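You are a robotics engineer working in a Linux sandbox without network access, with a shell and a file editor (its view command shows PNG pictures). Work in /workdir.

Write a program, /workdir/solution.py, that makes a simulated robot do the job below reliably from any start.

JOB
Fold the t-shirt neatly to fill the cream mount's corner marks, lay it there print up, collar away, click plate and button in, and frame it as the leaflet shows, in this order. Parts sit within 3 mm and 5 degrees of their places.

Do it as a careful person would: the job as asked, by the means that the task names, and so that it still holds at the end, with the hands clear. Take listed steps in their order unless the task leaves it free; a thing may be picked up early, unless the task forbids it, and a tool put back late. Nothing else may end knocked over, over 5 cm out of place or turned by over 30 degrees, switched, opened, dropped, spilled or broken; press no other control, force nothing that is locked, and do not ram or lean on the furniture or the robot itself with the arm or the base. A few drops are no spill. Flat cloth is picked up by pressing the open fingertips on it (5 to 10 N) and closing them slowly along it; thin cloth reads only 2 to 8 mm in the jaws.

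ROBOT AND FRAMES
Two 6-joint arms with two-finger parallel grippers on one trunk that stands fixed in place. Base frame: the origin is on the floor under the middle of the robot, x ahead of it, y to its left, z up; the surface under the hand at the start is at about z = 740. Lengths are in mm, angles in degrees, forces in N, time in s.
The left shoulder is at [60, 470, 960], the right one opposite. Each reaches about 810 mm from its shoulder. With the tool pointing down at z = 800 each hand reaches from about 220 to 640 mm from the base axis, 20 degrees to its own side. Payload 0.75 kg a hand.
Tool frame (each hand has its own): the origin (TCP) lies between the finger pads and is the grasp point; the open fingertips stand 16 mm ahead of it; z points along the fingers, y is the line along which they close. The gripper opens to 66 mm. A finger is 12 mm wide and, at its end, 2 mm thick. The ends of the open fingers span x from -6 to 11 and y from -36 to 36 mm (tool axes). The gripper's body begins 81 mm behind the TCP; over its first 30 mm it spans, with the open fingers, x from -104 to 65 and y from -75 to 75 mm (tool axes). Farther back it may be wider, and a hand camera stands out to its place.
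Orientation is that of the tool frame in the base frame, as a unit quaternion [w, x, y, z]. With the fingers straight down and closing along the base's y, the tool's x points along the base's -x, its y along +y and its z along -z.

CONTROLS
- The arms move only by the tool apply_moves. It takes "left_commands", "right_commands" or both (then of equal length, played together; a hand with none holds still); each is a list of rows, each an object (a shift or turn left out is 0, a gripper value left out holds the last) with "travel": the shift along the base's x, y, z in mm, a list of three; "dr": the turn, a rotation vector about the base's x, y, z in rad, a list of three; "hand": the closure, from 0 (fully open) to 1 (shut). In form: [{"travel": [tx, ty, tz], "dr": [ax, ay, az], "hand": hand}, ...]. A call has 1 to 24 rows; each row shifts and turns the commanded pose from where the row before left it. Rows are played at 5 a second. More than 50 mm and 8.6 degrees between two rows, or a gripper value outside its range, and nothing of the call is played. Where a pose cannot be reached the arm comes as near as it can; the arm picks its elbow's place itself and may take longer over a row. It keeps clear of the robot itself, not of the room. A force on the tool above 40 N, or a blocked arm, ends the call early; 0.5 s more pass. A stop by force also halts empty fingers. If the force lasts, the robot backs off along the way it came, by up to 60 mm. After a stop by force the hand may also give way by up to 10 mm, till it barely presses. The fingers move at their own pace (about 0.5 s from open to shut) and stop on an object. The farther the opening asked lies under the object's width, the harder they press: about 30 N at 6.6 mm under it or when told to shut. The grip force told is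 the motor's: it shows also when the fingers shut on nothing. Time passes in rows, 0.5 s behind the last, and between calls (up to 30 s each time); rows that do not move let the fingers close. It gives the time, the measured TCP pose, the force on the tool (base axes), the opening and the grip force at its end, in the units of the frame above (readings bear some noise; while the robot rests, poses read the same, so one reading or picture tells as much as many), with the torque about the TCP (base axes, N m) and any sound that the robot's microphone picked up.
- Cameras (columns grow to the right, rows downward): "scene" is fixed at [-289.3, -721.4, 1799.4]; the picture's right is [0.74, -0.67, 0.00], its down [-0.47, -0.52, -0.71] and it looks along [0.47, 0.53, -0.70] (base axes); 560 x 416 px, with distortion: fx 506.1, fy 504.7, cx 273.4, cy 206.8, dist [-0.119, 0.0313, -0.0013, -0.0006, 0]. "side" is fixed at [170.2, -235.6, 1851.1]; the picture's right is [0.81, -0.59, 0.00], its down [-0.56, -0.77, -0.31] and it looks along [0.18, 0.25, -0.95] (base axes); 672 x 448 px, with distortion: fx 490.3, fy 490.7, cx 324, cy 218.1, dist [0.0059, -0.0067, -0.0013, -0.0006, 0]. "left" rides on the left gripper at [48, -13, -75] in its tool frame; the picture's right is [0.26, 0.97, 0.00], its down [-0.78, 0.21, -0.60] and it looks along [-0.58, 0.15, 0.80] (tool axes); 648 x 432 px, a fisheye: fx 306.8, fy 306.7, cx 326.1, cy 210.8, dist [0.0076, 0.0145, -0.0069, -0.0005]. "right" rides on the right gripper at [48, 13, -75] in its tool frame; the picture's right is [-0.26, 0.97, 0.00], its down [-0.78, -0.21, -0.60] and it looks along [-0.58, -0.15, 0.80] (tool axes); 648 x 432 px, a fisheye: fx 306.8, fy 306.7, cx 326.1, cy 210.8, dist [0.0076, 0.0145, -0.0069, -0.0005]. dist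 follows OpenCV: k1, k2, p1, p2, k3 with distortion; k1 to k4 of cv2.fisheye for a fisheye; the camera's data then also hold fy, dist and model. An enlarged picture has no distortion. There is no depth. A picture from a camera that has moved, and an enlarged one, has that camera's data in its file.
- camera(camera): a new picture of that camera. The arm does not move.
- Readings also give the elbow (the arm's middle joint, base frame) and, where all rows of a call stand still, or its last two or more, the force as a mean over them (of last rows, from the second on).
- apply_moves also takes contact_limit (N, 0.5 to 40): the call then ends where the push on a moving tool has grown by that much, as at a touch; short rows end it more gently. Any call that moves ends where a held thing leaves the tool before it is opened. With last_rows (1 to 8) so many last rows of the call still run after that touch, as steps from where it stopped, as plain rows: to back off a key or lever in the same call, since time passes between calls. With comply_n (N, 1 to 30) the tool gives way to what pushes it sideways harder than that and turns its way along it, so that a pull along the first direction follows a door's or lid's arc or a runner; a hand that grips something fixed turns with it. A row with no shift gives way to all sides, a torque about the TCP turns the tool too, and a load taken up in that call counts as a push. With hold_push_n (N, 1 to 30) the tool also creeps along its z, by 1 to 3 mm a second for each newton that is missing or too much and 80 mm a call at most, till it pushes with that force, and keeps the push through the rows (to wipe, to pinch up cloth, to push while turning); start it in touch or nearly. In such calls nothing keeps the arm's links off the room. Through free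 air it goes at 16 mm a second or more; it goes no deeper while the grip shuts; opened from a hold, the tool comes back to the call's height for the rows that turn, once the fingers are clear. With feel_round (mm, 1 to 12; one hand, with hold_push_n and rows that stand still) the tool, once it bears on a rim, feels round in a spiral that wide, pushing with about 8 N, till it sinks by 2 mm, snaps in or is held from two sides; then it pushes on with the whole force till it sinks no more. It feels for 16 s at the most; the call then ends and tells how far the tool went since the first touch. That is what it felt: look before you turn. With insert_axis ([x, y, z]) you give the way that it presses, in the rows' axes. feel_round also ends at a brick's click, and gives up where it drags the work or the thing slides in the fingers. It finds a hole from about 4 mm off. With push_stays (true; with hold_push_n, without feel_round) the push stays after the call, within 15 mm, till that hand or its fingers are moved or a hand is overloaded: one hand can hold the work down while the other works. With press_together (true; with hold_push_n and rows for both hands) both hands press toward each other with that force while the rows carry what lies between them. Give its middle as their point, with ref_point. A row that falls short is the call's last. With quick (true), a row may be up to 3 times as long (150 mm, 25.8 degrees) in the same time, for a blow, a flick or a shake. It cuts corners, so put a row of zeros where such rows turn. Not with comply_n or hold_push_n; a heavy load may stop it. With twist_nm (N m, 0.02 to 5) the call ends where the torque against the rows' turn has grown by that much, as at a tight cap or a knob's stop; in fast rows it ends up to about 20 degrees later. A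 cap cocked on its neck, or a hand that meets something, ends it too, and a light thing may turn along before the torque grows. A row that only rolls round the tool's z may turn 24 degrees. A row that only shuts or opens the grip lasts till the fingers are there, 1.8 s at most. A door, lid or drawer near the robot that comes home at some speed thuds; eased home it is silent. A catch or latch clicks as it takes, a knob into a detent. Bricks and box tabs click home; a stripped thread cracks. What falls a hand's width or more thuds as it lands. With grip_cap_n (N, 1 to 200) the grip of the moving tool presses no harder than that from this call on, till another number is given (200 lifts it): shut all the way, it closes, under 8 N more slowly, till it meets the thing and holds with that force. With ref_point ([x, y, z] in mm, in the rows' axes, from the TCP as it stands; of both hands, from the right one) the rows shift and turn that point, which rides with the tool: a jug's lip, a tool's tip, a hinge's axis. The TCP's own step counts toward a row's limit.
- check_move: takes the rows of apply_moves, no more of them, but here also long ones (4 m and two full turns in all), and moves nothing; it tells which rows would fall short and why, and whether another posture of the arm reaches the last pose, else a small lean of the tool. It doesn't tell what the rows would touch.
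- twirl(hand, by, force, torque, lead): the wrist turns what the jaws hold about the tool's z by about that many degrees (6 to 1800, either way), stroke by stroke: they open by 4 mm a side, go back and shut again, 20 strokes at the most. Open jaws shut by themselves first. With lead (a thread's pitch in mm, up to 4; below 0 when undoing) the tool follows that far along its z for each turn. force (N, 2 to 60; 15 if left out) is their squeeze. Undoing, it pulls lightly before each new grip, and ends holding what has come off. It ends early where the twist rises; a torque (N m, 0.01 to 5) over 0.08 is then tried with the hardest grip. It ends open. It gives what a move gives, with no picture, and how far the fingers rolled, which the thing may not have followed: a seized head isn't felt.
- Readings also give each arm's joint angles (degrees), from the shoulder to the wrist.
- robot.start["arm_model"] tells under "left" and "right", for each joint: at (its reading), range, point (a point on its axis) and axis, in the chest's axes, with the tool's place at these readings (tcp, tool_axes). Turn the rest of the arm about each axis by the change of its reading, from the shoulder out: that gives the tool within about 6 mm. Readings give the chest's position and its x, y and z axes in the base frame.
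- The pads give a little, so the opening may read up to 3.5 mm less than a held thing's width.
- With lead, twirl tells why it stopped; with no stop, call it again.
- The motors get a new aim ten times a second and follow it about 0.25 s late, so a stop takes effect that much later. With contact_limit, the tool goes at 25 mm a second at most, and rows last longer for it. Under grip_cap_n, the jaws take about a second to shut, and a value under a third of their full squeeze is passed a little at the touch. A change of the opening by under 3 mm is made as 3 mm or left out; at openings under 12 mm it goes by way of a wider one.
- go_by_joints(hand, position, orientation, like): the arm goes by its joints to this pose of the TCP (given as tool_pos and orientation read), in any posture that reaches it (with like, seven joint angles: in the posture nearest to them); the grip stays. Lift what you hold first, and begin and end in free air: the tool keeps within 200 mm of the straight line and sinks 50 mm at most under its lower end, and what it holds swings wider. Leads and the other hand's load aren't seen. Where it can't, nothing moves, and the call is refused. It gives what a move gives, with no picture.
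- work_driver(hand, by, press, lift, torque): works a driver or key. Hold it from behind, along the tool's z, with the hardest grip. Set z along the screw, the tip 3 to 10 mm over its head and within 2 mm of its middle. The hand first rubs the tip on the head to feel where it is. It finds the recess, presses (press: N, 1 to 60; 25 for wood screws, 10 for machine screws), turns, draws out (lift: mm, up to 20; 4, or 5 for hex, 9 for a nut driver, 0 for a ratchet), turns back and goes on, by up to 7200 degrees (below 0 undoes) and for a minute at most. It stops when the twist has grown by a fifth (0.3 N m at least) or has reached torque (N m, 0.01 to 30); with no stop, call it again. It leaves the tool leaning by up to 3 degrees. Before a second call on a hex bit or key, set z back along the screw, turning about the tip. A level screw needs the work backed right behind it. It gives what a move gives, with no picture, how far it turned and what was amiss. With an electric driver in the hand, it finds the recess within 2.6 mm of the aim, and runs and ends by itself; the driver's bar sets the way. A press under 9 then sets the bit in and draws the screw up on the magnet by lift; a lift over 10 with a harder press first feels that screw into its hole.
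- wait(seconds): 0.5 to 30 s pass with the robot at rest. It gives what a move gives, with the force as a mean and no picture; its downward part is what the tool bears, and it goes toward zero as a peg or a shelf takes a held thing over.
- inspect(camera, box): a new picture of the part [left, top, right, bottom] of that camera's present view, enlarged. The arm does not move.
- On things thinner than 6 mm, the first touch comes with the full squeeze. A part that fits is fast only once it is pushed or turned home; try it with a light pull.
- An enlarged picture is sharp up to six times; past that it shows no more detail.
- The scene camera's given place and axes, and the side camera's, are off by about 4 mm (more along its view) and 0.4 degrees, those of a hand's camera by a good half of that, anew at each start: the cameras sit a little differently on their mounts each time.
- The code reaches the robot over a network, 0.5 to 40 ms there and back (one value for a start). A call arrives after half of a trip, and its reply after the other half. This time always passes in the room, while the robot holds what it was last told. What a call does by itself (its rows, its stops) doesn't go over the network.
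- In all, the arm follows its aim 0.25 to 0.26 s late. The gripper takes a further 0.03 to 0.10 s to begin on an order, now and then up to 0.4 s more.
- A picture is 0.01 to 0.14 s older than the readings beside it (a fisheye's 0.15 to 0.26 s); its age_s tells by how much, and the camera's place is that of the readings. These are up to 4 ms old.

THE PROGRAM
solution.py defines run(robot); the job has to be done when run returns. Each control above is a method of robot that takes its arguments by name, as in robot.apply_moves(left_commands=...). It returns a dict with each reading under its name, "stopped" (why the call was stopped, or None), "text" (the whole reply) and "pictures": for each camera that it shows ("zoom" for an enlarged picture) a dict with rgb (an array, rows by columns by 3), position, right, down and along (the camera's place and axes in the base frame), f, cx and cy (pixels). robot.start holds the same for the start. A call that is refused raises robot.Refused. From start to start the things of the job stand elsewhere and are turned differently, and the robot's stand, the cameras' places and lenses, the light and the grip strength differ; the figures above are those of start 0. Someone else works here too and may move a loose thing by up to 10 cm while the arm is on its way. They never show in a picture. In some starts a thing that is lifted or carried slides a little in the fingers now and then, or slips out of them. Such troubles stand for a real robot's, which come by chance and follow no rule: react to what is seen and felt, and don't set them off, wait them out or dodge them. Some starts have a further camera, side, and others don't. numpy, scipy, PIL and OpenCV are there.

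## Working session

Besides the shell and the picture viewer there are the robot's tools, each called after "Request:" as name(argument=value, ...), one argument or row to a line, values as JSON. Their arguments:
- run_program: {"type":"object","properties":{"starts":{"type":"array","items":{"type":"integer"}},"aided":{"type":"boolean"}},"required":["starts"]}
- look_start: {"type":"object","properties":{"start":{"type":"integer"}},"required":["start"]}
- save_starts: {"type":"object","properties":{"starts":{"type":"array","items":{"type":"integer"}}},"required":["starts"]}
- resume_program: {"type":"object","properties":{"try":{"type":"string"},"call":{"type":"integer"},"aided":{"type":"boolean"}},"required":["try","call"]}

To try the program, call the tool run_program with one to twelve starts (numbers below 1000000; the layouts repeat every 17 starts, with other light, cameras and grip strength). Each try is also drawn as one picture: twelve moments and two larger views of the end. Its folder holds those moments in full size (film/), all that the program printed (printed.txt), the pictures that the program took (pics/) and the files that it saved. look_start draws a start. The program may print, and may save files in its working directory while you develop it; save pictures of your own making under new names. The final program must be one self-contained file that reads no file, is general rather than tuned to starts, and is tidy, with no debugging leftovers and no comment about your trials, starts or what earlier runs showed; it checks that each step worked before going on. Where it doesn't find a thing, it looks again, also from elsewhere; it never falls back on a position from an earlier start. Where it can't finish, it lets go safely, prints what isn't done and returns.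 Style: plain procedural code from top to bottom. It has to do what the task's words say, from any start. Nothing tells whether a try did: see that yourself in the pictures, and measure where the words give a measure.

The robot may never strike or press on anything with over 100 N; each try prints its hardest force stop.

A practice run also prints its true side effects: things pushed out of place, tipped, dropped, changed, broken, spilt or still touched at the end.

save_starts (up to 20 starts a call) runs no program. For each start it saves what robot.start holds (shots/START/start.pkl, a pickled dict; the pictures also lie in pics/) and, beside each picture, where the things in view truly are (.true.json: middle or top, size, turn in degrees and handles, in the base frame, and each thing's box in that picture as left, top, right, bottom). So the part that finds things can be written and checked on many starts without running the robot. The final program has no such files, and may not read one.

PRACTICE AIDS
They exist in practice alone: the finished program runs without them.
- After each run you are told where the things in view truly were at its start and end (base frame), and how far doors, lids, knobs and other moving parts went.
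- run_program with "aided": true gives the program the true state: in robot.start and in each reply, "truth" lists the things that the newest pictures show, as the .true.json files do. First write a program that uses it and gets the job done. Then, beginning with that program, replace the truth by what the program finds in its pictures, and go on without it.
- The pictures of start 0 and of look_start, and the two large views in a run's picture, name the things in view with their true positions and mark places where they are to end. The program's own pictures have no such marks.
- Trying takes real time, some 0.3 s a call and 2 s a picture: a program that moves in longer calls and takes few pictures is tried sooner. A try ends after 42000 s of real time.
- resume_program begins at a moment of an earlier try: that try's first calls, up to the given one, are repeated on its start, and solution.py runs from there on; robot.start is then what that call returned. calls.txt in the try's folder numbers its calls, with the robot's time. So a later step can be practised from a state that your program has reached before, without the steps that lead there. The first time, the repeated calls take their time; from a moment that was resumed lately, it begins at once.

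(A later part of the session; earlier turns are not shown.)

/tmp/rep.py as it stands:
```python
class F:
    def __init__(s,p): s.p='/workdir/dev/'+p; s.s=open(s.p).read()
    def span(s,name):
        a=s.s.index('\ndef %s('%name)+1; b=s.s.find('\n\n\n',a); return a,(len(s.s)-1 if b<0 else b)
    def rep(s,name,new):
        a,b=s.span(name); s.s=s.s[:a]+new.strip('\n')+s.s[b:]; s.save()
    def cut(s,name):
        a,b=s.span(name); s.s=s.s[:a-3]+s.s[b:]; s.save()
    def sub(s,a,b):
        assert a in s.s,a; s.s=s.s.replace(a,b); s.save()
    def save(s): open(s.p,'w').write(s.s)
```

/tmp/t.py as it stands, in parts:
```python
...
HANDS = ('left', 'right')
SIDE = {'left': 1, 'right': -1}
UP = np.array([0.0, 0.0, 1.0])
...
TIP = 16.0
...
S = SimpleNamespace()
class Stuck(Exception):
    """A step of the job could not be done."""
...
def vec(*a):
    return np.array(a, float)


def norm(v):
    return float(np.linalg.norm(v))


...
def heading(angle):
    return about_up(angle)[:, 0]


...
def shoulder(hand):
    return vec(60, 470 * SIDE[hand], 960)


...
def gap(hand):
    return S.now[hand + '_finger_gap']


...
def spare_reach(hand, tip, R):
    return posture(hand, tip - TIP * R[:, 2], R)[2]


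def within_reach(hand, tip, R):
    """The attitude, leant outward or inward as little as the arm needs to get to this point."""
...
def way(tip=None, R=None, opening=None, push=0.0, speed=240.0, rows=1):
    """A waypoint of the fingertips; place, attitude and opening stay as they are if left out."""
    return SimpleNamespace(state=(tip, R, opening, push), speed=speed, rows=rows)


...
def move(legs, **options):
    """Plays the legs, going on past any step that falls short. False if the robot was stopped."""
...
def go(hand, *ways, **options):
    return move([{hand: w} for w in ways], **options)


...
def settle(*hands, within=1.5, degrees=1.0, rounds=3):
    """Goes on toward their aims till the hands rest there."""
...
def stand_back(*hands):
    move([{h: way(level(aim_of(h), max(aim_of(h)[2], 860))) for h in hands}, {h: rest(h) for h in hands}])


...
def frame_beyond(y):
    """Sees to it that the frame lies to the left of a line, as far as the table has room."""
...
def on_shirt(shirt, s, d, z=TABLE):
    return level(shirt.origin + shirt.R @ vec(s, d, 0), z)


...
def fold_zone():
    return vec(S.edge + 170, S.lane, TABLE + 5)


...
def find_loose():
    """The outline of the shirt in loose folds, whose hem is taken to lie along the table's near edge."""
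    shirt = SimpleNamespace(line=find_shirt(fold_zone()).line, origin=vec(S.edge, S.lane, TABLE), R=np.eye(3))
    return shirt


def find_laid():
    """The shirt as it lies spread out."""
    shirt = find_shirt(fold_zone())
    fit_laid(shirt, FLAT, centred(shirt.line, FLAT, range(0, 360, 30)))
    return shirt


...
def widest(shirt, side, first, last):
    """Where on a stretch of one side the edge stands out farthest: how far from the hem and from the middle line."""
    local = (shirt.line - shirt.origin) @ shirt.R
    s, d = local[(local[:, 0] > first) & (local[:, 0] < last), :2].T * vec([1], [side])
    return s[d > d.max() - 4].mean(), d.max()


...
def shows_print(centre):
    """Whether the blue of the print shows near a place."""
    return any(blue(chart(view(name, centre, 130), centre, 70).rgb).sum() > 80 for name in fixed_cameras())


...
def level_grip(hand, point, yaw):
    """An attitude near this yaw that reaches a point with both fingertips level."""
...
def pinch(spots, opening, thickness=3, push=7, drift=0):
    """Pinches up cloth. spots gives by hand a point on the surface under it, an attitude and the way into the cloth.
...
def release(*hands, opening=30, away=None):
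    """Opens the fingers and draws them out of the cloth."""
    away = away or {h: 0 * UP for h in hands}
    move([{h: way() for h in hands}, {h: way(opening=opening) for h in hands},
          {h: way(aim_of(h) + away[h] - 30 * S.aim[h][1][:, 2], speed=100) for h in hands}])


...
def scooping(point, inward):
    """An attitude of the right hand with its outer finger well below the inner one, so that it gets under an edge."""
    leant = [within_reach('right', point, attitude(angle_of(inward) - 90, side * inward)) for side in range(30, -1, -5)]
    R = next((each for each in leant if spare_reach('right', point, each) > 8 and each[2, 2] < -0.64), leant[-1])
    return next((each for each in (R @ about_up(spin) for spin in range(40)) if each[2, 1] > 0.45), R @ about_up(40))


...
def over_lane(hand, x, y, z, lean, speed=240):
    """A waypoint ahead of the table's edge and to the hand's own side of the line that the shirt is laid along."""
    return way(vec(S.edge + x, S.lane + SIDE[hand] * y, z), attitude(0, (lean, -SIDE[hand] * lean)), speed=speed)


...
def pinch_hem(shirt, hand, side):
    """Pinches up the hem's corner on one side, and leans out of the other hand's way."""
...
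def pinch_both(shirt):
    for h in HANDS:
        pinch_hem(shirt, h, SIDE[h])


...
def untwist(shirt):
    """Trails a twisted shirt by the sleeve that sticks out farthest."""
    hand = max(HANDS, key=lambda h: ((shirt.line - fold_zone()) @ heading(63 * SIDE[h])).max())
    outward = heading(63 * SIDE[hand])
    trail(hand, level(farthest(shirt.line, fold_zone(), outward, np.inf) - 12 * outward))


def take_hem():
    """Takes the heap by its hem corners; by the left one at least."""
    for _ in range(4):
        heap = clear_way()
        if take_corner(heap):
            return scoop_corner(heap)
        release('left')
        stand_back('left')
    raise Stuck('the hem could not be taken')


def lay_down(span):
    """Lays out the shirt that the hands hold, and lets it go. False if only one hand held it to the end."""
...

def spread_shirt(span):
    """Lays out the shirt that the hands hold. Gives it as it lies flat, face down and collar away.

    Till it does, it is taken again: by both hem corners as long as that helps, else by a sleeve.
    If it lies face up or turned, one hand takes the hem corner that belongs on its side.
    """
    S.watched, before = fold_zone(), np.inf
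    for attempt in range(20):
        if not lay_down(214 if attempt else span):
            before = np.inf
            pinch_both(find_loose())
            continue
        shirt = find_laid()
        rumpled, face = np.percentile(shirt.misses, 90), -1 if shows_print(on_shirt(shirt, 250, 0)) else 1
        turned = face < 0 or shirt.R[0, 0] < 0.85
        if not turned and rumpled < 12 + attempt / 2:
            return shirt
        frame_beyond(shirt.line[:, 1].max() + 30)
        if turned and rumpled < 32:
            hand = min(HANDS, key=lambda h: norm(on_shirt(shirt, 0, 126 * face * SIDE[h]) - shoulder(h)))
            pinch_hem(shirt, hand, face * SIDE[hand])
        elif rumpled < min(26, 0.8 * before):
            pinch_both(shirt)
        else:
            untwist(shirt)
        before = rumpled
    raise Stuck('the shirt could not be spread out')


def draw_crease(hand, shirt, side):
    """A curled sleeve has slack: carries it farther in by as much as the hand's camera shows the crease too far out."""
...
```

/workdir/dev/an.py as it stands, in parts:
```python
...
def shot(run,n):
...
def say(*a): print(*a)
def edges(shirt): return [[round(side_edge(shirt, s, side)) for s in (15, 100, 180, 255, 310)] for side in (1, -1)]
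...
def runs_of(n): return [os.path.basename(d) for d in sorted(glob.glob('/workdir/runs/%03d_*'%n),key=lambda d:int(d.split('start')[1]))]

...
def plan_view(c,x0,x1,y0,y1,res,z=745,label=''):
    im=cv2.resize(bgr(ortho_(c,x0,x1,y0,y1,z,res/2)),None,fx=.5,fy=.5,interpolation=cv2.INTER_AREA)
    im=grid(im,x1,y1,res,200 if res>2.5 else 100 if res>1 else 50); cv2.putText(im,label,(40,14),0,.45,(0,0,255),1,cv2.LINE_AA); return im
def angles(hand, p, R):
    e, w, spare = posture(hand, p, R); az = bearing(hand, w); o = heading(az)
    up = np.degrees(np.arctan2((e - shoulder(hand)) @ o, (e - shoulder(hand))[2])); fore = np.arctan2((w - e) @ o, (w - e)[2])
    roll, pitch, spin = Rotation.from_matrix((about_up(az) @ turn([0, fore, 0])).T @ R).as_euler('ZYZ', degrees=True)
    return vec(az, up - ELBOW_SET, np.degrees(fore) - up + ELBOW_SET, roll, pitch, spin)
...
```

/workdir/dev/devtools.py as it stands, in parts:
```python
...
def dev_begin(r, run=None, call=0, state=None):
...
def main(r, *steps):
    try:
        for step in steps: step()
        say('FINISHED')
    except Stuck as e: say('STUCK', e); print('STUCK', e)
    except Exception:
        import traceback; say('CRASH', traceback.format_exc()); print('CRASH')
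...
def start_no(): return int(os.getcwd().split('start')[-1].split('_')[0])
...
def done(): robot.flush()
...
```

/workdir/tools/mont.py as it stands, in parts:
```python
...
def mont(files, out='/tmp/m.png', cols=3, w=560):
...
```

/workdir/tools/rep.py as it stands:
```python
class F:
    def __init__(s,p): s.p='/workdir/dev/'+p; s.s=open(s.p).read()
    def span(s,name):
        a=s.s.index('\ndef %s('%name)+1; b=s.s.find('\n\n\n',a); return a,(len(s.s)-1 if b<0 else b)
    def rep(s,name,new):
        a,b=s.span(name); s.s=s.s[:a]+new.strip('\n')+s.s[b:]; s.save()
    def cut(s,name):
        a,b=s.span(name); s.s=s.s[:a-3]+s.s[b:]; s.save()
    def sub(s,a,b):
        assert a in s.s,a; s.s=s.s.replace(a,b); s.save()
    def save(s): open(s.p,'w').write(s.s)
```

View /tmp/m.png

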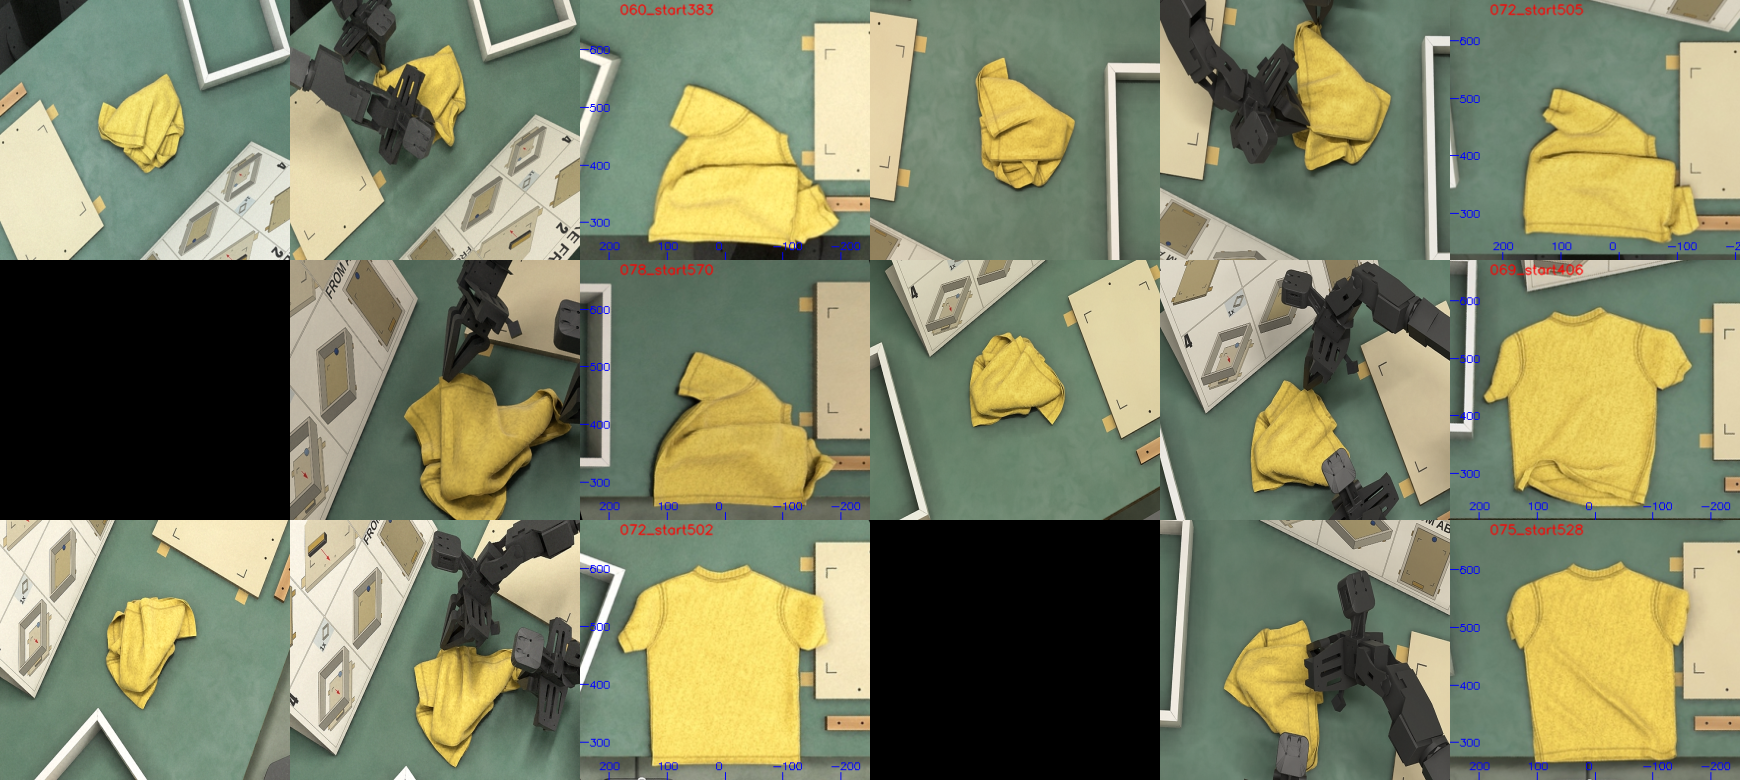

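```bash
cd /workdir; for d in runs/078_start575 runs/078_start586 runs/077_start547 runs/078_start567; do grep -E '^(TURNED|pinch|ALONE|flat|UNREACH|CLOSE)|STOP' $d/log.txt | grep -A7 TURNED | head -17 | sed -E "s/array//g; s/[][(),']//g; s/ +/ /g; s/^#([0-9]+).*(stopped in row [0-9]+ [a-z]+).*/STOP \1 \2/" | cut -c1-60 | tr '\n' '|'; echo; echo; done
cat > /tmp/a.py <<'EOF'
exec(open('/workdir/dev/an.py').read())
ims=[]
for run in runs_of(77)+runs_of(78):
    ev=[]; last=None
    for l in open(f'/workdir/runs/{run}/log.txt'):
        if l.startswith('#'):
            if " inspect " in l and "'side'" in l: last=int(l[1:].split()[0])
        elif l.startswith(('flat','kite')): ev.append((l[:4],last))
        elif l.startswith('TURNED'): ev.append(('T',l.strip()[7:]))
    for i,e in enumerate(ev):
        if e[0]=='T' and i+2<len(ev) and last and len(ims)<48:
            for k in (i-1,i+1,i+2):
                c=shot(run,ev[k][1]); ims.append(plan_view(c,S.edge-50,S.edge+400,S.lane-220,S.lane+220,3.1,745,'%s %s'%(run[-3:],e[1] if k<i else ev[k][0])))
mont(ims,cols=12,w=ims[0].shape[1])
EOF
python3 /tmp/a.py
```

```text
TURNED -1 right|pinch right 350.7 115. 744. 3.8 -3.8 2.9 5 3.8|ALONE right 65.7 3.4|pinch left 415.8 138.6 741. -1.9 1.6 -1.8 11 0.0|pinch left 418.7 135.7 741. -1.6 -3.6 -0.6 15 0.0|pinch left 421.5 132.9 741. -0.5 -4.5 0. 13 0.0|pinch right 363. -136.7 741. 0.9 1. 3. 14 1.9|ALONE right 0.0 1.9|--|TURNED -1 right|pinch right 344.7 -98.3 741. 7.4 -0.2 4. 16 1.7|ALONE left 65.7 0.8|pinch left 380.5 139.9 741. 2.4 2.8 -1.8 10 0.0|pinch left 383.3 137.1 741. -1.8 0.4 -1.9 11 0.0|pinch left 386.1 134.3 741. 0.5 -4.5 0.1 14 0.0|pinch right 353.6 -110.9 741. 3.6 0.3 3.4 13 2.7|ALONE right 0.0 2.5|

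TURNED -1 right|pinch right 280.6 28.7 741. -0.7 0.3 3.5 10 3.6|ALONE right 23.8 2.6|pinch left 362.4 -19.1 741. 0.8 -3.9 6.5 14 2.9|pinch right 317.4 -205.8 741. 0.9 2.9 -0. 6 0.0|pinch right 320.3 -203. 741. 0.4 3.8 -0.1 9 0.0|pinch right 323.1 -200.2 741. 1.3 2.1 1.1 13 0.0|ALONE left 2.0 0.0|--|TURNED -1 right|pinch right 264.2 -169.5 741. 0.9 1.3 2.6 21 3.7|ALONE right 24.1 2.4|pinch left 319. 8. 741. -1.5 -0. 1.5 13 2.0|pinch right 314.2 -205.3 741. 0.1 1.6 2.3 10 3.1|flat 253.9 -69.8 745. 0.4 75844 6. 27.3 34.4 123 120 122 117|pinch right 524.9 -189.8 741. -2.1 3.2 2. 12 4.6|pinch left 348.3 34.6 741. 0.4 -0.2 1.4 13 2.4|

TURNED -1 left|pinch left 282.3 -68.6 741. -0.1 1.1 -0.9 13 5.3|ALONE left 2.8 23.5|pinch left 311.7 181.6 741. -0.1 -1. -0.5 10 2.5|pinch right 334.7 -43.3 741. 1.4 2.9 0.7 8 5.3|flat 338. 208. 745. -62.3 84133 9.3 22.8 31.2 103 116 123 17|TURNED -1 left|pinch left 269. 145.5 741. 2.5 -0.8 -0.3 18 3.4|ALONE left 3.1 24.1|pinch left 297.4 191.3 741. 0.7 -2.7 1.7 16 3.1|pinch right 273. 13.1 741. 0.3 1. -0.9 9 3.1|flat 250.8 38.2 745. 1.0 70894 12.6 32.5 62. 109 114 102 104|pinch right 501.8 -87. 741. 6.4 -9.4 5.6 21 3.6|pinch left 314. 154.8 741. -0.1 0.8 -0.2 10 2.0|

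TURNED -1 right|pinch right 279.1 106.9 743.4 -0.6 2.7 1.7 10 4.4|ALONE right 24.2 2.2|pinch left 315.4 61.7 741. 1.7 -5.4 2.5 12 6.0|pinch right 311.7 -129.6 741. 1.9 4.3 1.2 13 3.2|flat 260.7 -1.5 745. 0.3 73417 7.9 35.3 50.6 121 119 109 121|pinch right 526.2 -114.1 741. -1.9 5.9 2.8 12 3.4|pinch left 341.5 87.5 741. 1.9 -2.3 0.8 11 2.2|
```

View /tmp/m.png

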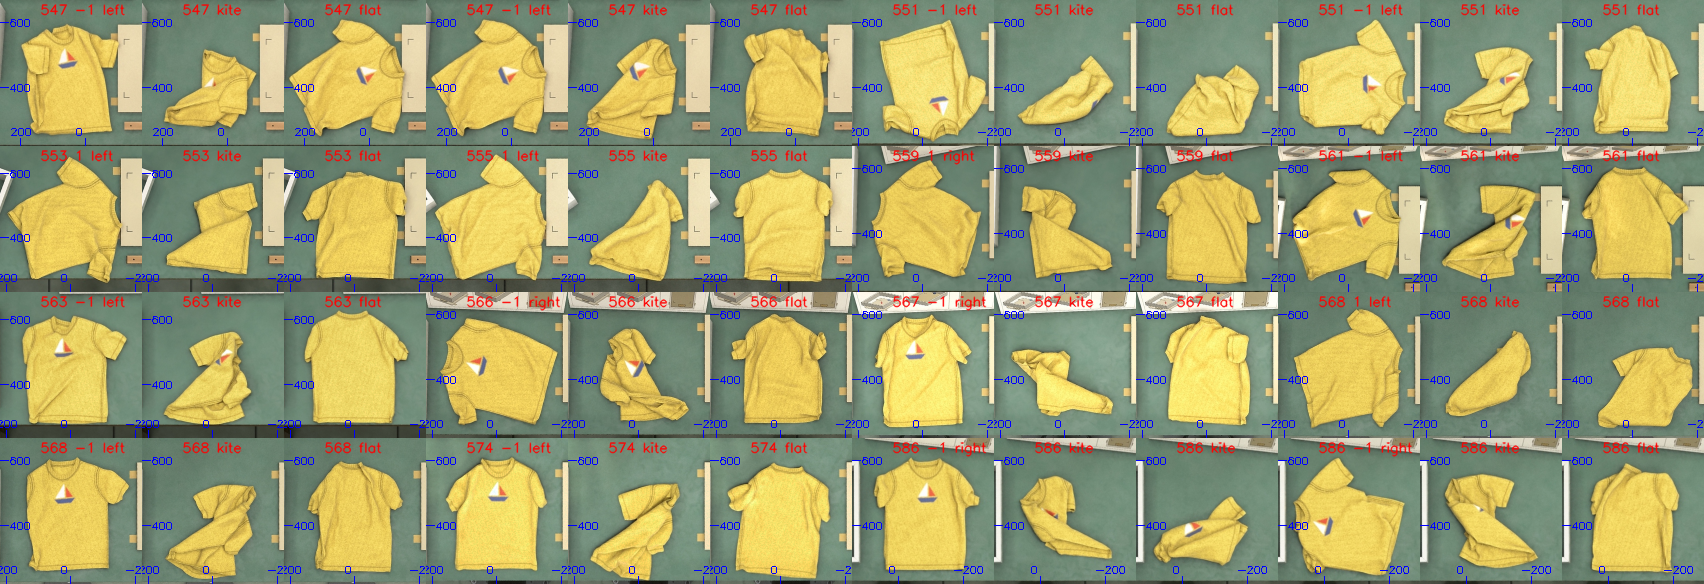

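```bash
cd /workdir; mkdir -p old/dev16; cp dev/*.py old/dev16/; cat > /tmp/e.py <<'EOF'
exec(open('/workdir/tools/rep.py').read())
f=F('p_7fold.py')
f.sub('''def take_hem():''','''def hang_by_sleeves(shirt):
    """Lifts the shirt by both sleeves and lays it away from the robot, which brings its side seams to its edges. Then takes its hem."""
    spots = {}
    for h in HANDS:
        s, d = widest(shirt, SIDE[h], 170, 330)
        point = on_shirt(shirt, s, SIDE[h] * (d - 11))
        spots[h] = (point, level_grip(h, point, -15 * SIDE[h]), vec(0, -SIDE[h], 0))
    say('SLEEVES')
    if pinch(spots, 24):
        stations = ((230, 150, 900, 20), (110, 162, 1100, 15), (20, 162, 1080, 10, 120), (20, 162, 1030, 10, 50), (300, 162, 762, 15, 180))
        move([{h: over_lane(h, *station) for h in HANDS} for station in stations])
    say('hung', gap('left'), gap('right'))
    release(*HANDS, opening=24)
    stand_back(*HANDS)
    pinch_both(find_loose())


def take_hem():''')
f.rep('spread_shirt','''
def spread_shirt(span):
    """Lays out the shirt that the hands hold. Gives it as it lies flat, face down and collar away; till it does, it is taken again.

    If it lies face up or turned, one hand takes the hem corner that belongs on its side.
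    If the first try ends in a tangle, the right hand has most likely caught a sleeve too, and the left one takes its corner alone.
    """
    S.watched = fold_zone()
    for attempt in range(20):
        if not lay_down(214 if attempt else span):
            pinch_both(find_loose())
            continue
        shirt = find_laid()
        rumpled, face = np.percentile(shirt.misses, 90), -1 if shows_print(on_shirt(shirt, 250, 0)) else 1
        turned = face < 0 or shirt.R[0, 0] < 0.85
        if not turned and rumpled < 12 + attempt / 2:
            return shirt
        frame_beyond(shirt.line[:, 1].max() + 30)
        if turned and rumpled < 32:
            hand = min(HANDS, key=lambda h: norm(on_shirt(shirt, 0, 126 * face * SIDE[h]) - shoulder(h)))
            say('TURNED', face, hand)
            pinch_hem(shirt, hand, face * SIDE[hand])
        elif face > 0 and rumpled < 54 and shirt.line[:, 0].max() > S.edge + 250:
            hang_by_sleeves(find_loose())
        elif attempt == 0:
            pinch_hem(find_loose(), 'left', 1)
        else:
            untwist(shirt)
    raise Stuck('the shirt could not be spread out')
''')
EOF
python3 /tmp/e.py; tools/t /tmp/t.py; sed -i "s/'CRASH','REDO'/'CRASH','REDO','SLEEVES'/" tools/seq
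cat > /tmp/a.py <<'EOF'
exec(open('/workdir/dev/an.py').read())
for edge,lane in ((270,-78),(335,0),(270,42)):
  for h in HANDS:
    S.edge,S.lane=edge,lane; o=[]
    for st in ((230, 150, 900, 20), (110, 162, 1100, 15), (20, 162, 1080, 10, 120), (20, 162, 1030, 10, 50), (300, 162, 762, 15, 180)):
        tip,R=over_lane(h,*st).state[:2]; R=within_reach(h,tip,R); o.append((round(spare_reach(h,tip,R)),round(np.degrees(np.arccos(-R[2,2]))),int(angles(h,tip-TIP*R[:,2],R)[4])))
    print(edge,lane,h,o)
EOF
python3 /tmp/a.py
cat > dev/badgrip.txt <<'EOF'
_take_corner, _scoop, _find_laid = take_corner, scoop_corner, find_laid
def kind(): return start_no() % 3
def take_corner(heap):
    if kind() == 0:
        k = 25
        heap.corner = heap.corner + heap.R @ vec(-0.72 * k + 7, -0.69 * k - 7, 0)
    return _take_corner(heap)
def scoop_corner(heap):
    if kind() == 0: _scoop(heap)
    if kind() == 1:
        inward = heading(heap.yaw + 73)
        start, end = (on_shirt(heap, 70.5, -140, 757) + (inset + 8) * inward for inset in (8, 14))
        R = scooping(end, inward)
        go('right', way(start + 70 * UP - 20 * inward, R, 46), way(start + 35 * UP))
        settle('right', within=2, degrees=2, rounds=2)
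        go('right', way(start, speed=80), way(end), way(opening=0, rows=3), way(rows=2), way(end + 50 * UP))
def run(r):
    dev_begin(r)
    main(r, calibrate, take_hem, lambda: spread_shirt(244)); done()
EOF
tools/b < dev/badgrip.txt; python3 -c "print([(s,s%17,s%3) for s in (576,577,578,579,580,581,584,585,587,588,591,594)])"
```

```text
2092 lines; longest 145
270 -78 left [(43, 28, 43), (58, 21, 81), (84, 14, 84), (74, 14, 74), (40, 21, 47)]
270 -78 right [(35, 28, 36), (76, 21, 76), (81, 14, 80), (71, 14, 70), (34, 21, 34)]
335 0 left [(45, 28, 45), (64, 21, 80), (82, 14, 82), (73, 14, 72), (24, 21, 52)]
335 0 right [(45, 28, 45), (64, 21, 80), (82, 14, 82), (73, 14, 72), (24, 21, 52)]
270 42 left [(36, 28, 36), (76, 21, 76), (80, 14, 80), (71, 14, 70), (36, 21, 36)]
270 42 right [(40, 28, 40), (79, 21, 78), (82, 14, 82), (73, 14, 72), (43, 21, 42)]
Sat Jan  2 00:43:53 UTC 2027
[(576, 15, 0), (577, 16, 1), (578, 0, 2), (579, 1, 0), (580, 2, 1), (581, 3, 2), (584, 6, 2), (585, 7, 0), (587, 9, 2), (588, 10, 0), (591, 13, 0), (594, 16, 0)]
```

```bash
cd /workdir; ls; ls runs 2>/dev/null | tail -5; ls old; wc -l solution.py dev/*.py; tail -30 solution.py
```

```text
__pycache__
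dev
old
pics
runs
shots
solution.py
start0
tools
078_start572
078_start573
078_start574
078_start575
078_start586
dev1
dev10
dev11
dev12
dev13
dev14pre
dev15
dev16
dev2
dev3
dev4
dev5
dev6
dev7
dev8
dev9
tidy1.py
x_common.py
  2279 solution.py
    79 dev/an.py
   295 dev/base.py
   121 dev/devtools.py
    18 dev/geo.py
   196 dev/p_1vision.py
   222 dev/p_2calib.py
   210 dev/p_3things.py
   417 dev/p_4parts.py
   147 dev/p_5frame.py
   176 dev/p_6shirt.py
   447 dev/p_7fold.py
    29 dev/p_8run.py
  4636 total
            if d < worst: worst, k = d, i
    if worst < 22: say('CLOSE', round(worst), 'row', k)
    return steps
def true_part(name, part):
    t = getattr(S, 'truth', {}).get(name)
    if not t: return ''
    MT={0:(410,-247),1:(510,-248),2:(510,-348),3:(460,-198),4:(510,-448),5:(460,-298),6:(460,-298),7:(460,-298),8:(460,-498),9:(510,-248),10:(510,-248),11:(510,-248),12:(460,-198),13:(460,-298),14:(560,-398),15:(460,-298),16:(510,-248)}
    return 'TRUE tilt %d err %s' % (t['tilt'], part.top - 8.5 * part.R[:, 2] - (vec(*t['centre']) + S.mount - vec(*MT[start_no() % 17], BOARD)))
def seen_frame():
    frame = frame_near(SimpleNamespace(top=on_mount(0, 0, FRAME_TOP), R=np.eye(3)))
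    return frame and (frame.top - S.mount, round(tilt_of(frame), 1), round(nearest(angle_of(frame.R[:, 0]), 0), 1))
_take_corner, _scoop, _find_laid = take_corner, scoop_corner, find_laid
def kind(): return start_no() % 3
def take_corner(heap):
    if kind() == 0:
        k = 25
        heap.corner = heap.corner + heap.R @ vec(-0.72 * k + 7, -0.69 * k - 7, 0)
    return _take_corner(heap)
def scoop_corner(heap):
    if kind() == 0: _scoop(heap)
    if kind() == 1:
        inward = heading(heap.yaw + 73)
        start, end = (on_shirt(heap, 70.5, -140, 757) + (inset + 8) * inward for inset in (8, 14))
        R = scooping(end, inward)
        go('right', way(start + 70 * UP - 20 * inward, R, 46), way(start + 35 * UP))
        settle('right', within=2, degrees=2, rounds=2)
        go('right', way(start, speed=80), way(end), way(opening=0, rows=3), way(rows=2), way(end + 50 * UP))
def run(r):
    dev_begin(r)
    main(r, calibrate, take_hem, lambda: spread_shirt(244)); done()
```

```bash
cd /workdir; for r in 073 075 077 078; do for d in runs/${r}_*; do f=$(ls -tr $d/pics 2>/dev/null | head -1); echo "$d $(stat -c %y $d/pics/$f | cut -c12-19) $(stat -c %y $d/calls.txt | cut -c12-19) $(wc -l < $d/calls.txt) $(tail -1 $d/calls.txt | cut -c1-60)"; done; done; nproc
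```

```text
runs/073_start512  00:00:00 316 316 445.0 s inspect
runs/073_start513  00:00:00 289 289 426.6 s inspect
runs/073_start514  00:00:00 404 404 561.9 s inspect
runs/073_start515  00:00:00 533 533 691.3 s inspect
runs/073_start516  00:00:00 311 311 458.8 s inspect
runs/073_start517  00:00:00 523 523 634.3 s apply_moves
runs/073_start518  00:00:00 364 364 510.9 s inspect
runs/073_start524  00:00:00 380 380 560.7 s inspect
runs/073_start525  00:00:00 294 294 420.9 s inspect
runs/073_start526  00:00:00 353 353 499.7 s inspect
runs/073_start527  00:00:00 275 275 408.1 s inspect
runs/073_start528  00:00:00 508 508 698.9 s inspect
runs/075_start515 00:00:00 00:00:00 796 796 1051.8 s inspect
runs/075_start517 00:00:00 00:00:00 356 356 487.3 s inspect
runs/075_start524 00:00:00 00:00:00 781 781 1117.6 s inspect
runs/075_start527 00:00:00 00:00:00 318 318 461.8 s inspect
runs/075_start528 00:00:00 00:00:00 443 443 617.1 s inspect
runs/075_start529 00:00:00 00:00:00 370 370 503.6 s inspect
runs/075_start530 00:00:00 00:00:00 513 513 645.0 s inspect
runs/075_start531 00:00:00 00:00:00 402 402 554.4 s inspect
runs/075_start532 00:00:00 00:00:00 602 602 770.7 s inspect
runs/075_start533 00:00:00 00:00:00 1242 1242 1812.4 s inspect
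runs/075_start534 00:00:00 00:00:00 344 344 485.6 s inspect
runs/075_start535 00:00:00 00:00:00 292 292 564.0 s apply_moves
runs/077_start547 00:00:00 00:00:00 250 250 509.3 s inspect
runs/077_start551 00:00:00 00:00:00 354 354 797.1 s apply_moves
runs/077_start553 00:00:00 00:00:00 296 296 620.1 s inspect
runs/077_start554 00:00:00 00:00:00 321 321 666.8 s inspect
runs/077_start555 00:00:00 00:00:00 395 395 883.1 s inspect
runs/077_start556 00:00:00 00:00:00 150 150 281.4 s inspect
runs/077_start557 00:00:00 00:00:00 202 202 361.4 s inspect
runs/077_start559 00:00:00 00:00:00 309 309 632.1 s inspect
runs/077_start560 00:00:00 00:00:00 211 211 398.5 s inspect
runs/077_start561 00:00:00 00:00:00 210 210 428.3 s inspect
runs/077_start562 00:00:00 00:00:00 209 209 396.7 s inspect
runs/077_start563 00:00:00 00:00:00 232 232 418.3 s inspect
runs/078_start564 00:00:00 00:00:00 281 281 569.0 s inspect
runs/078_start565 00:00:00 00:00:00 606 606 1248.2 s apply_moves
runs/078_start566 00:00:00 00:00:00 990 990 2029.8 s inspect
runs/078_start567 00:00:00 00:00:00 389 389 801.1 s inspect
runs/078_start568 00:00:00 00:00:00 541 541 1146.9 s apply_moves
runs/078_start570 00:00:00 00:00:00 592 592 1225.8 s apply_moves
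runs/078_start571 00:00:00 00:00:00 603 603 1265.7 s apply_moves
runs/078_start572 00:00:00 00:00:00 329 329 622.1 s inspect
runs/078_start573 00:00:00 00:00:00 293 293 567.8 s inspect
runs/078_start574 00:00:00 00:00:00 342 342 674.8 s inspect
runs/078_start575 00:00:00 00:00:00 1101 1101 2155.8 s inspect
runs/078_start586 00:00:00 00:00:00 401 401 746.4 s inspect
2stat: cannot statx 'runs/073_start512/pics/': No such file or directory
stat: cannot statx 'runs/073_start513/pics/': No such file or directory
stat: cannot statx 'runs/073_start514/pics/': No such file or directory
stat: cannot statx 'runs/073_start515/pics/': No such file or directory
stat: cannot statx 'runs/073_start516/pics/': No such file or directory
stat: cannot statx 'runs/073_start517/pics/': No such file or directory
stat: cannot statx 'runs/073_start518/pics/': No such file or directory
stat: cannot statx 'runs/073_start524/pics/': No such file or directory
stat: cannot statx 'runs/073_start525/pics/': No such file or directory
stat: cannot statx 'runs/073_start526/pics/': No such file or directory
stat: cannot statx 'runs/073_start527/pics/': No such file or directory
stat: cannot statx 'runs/073_start528/pics/': No such file or directory
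```

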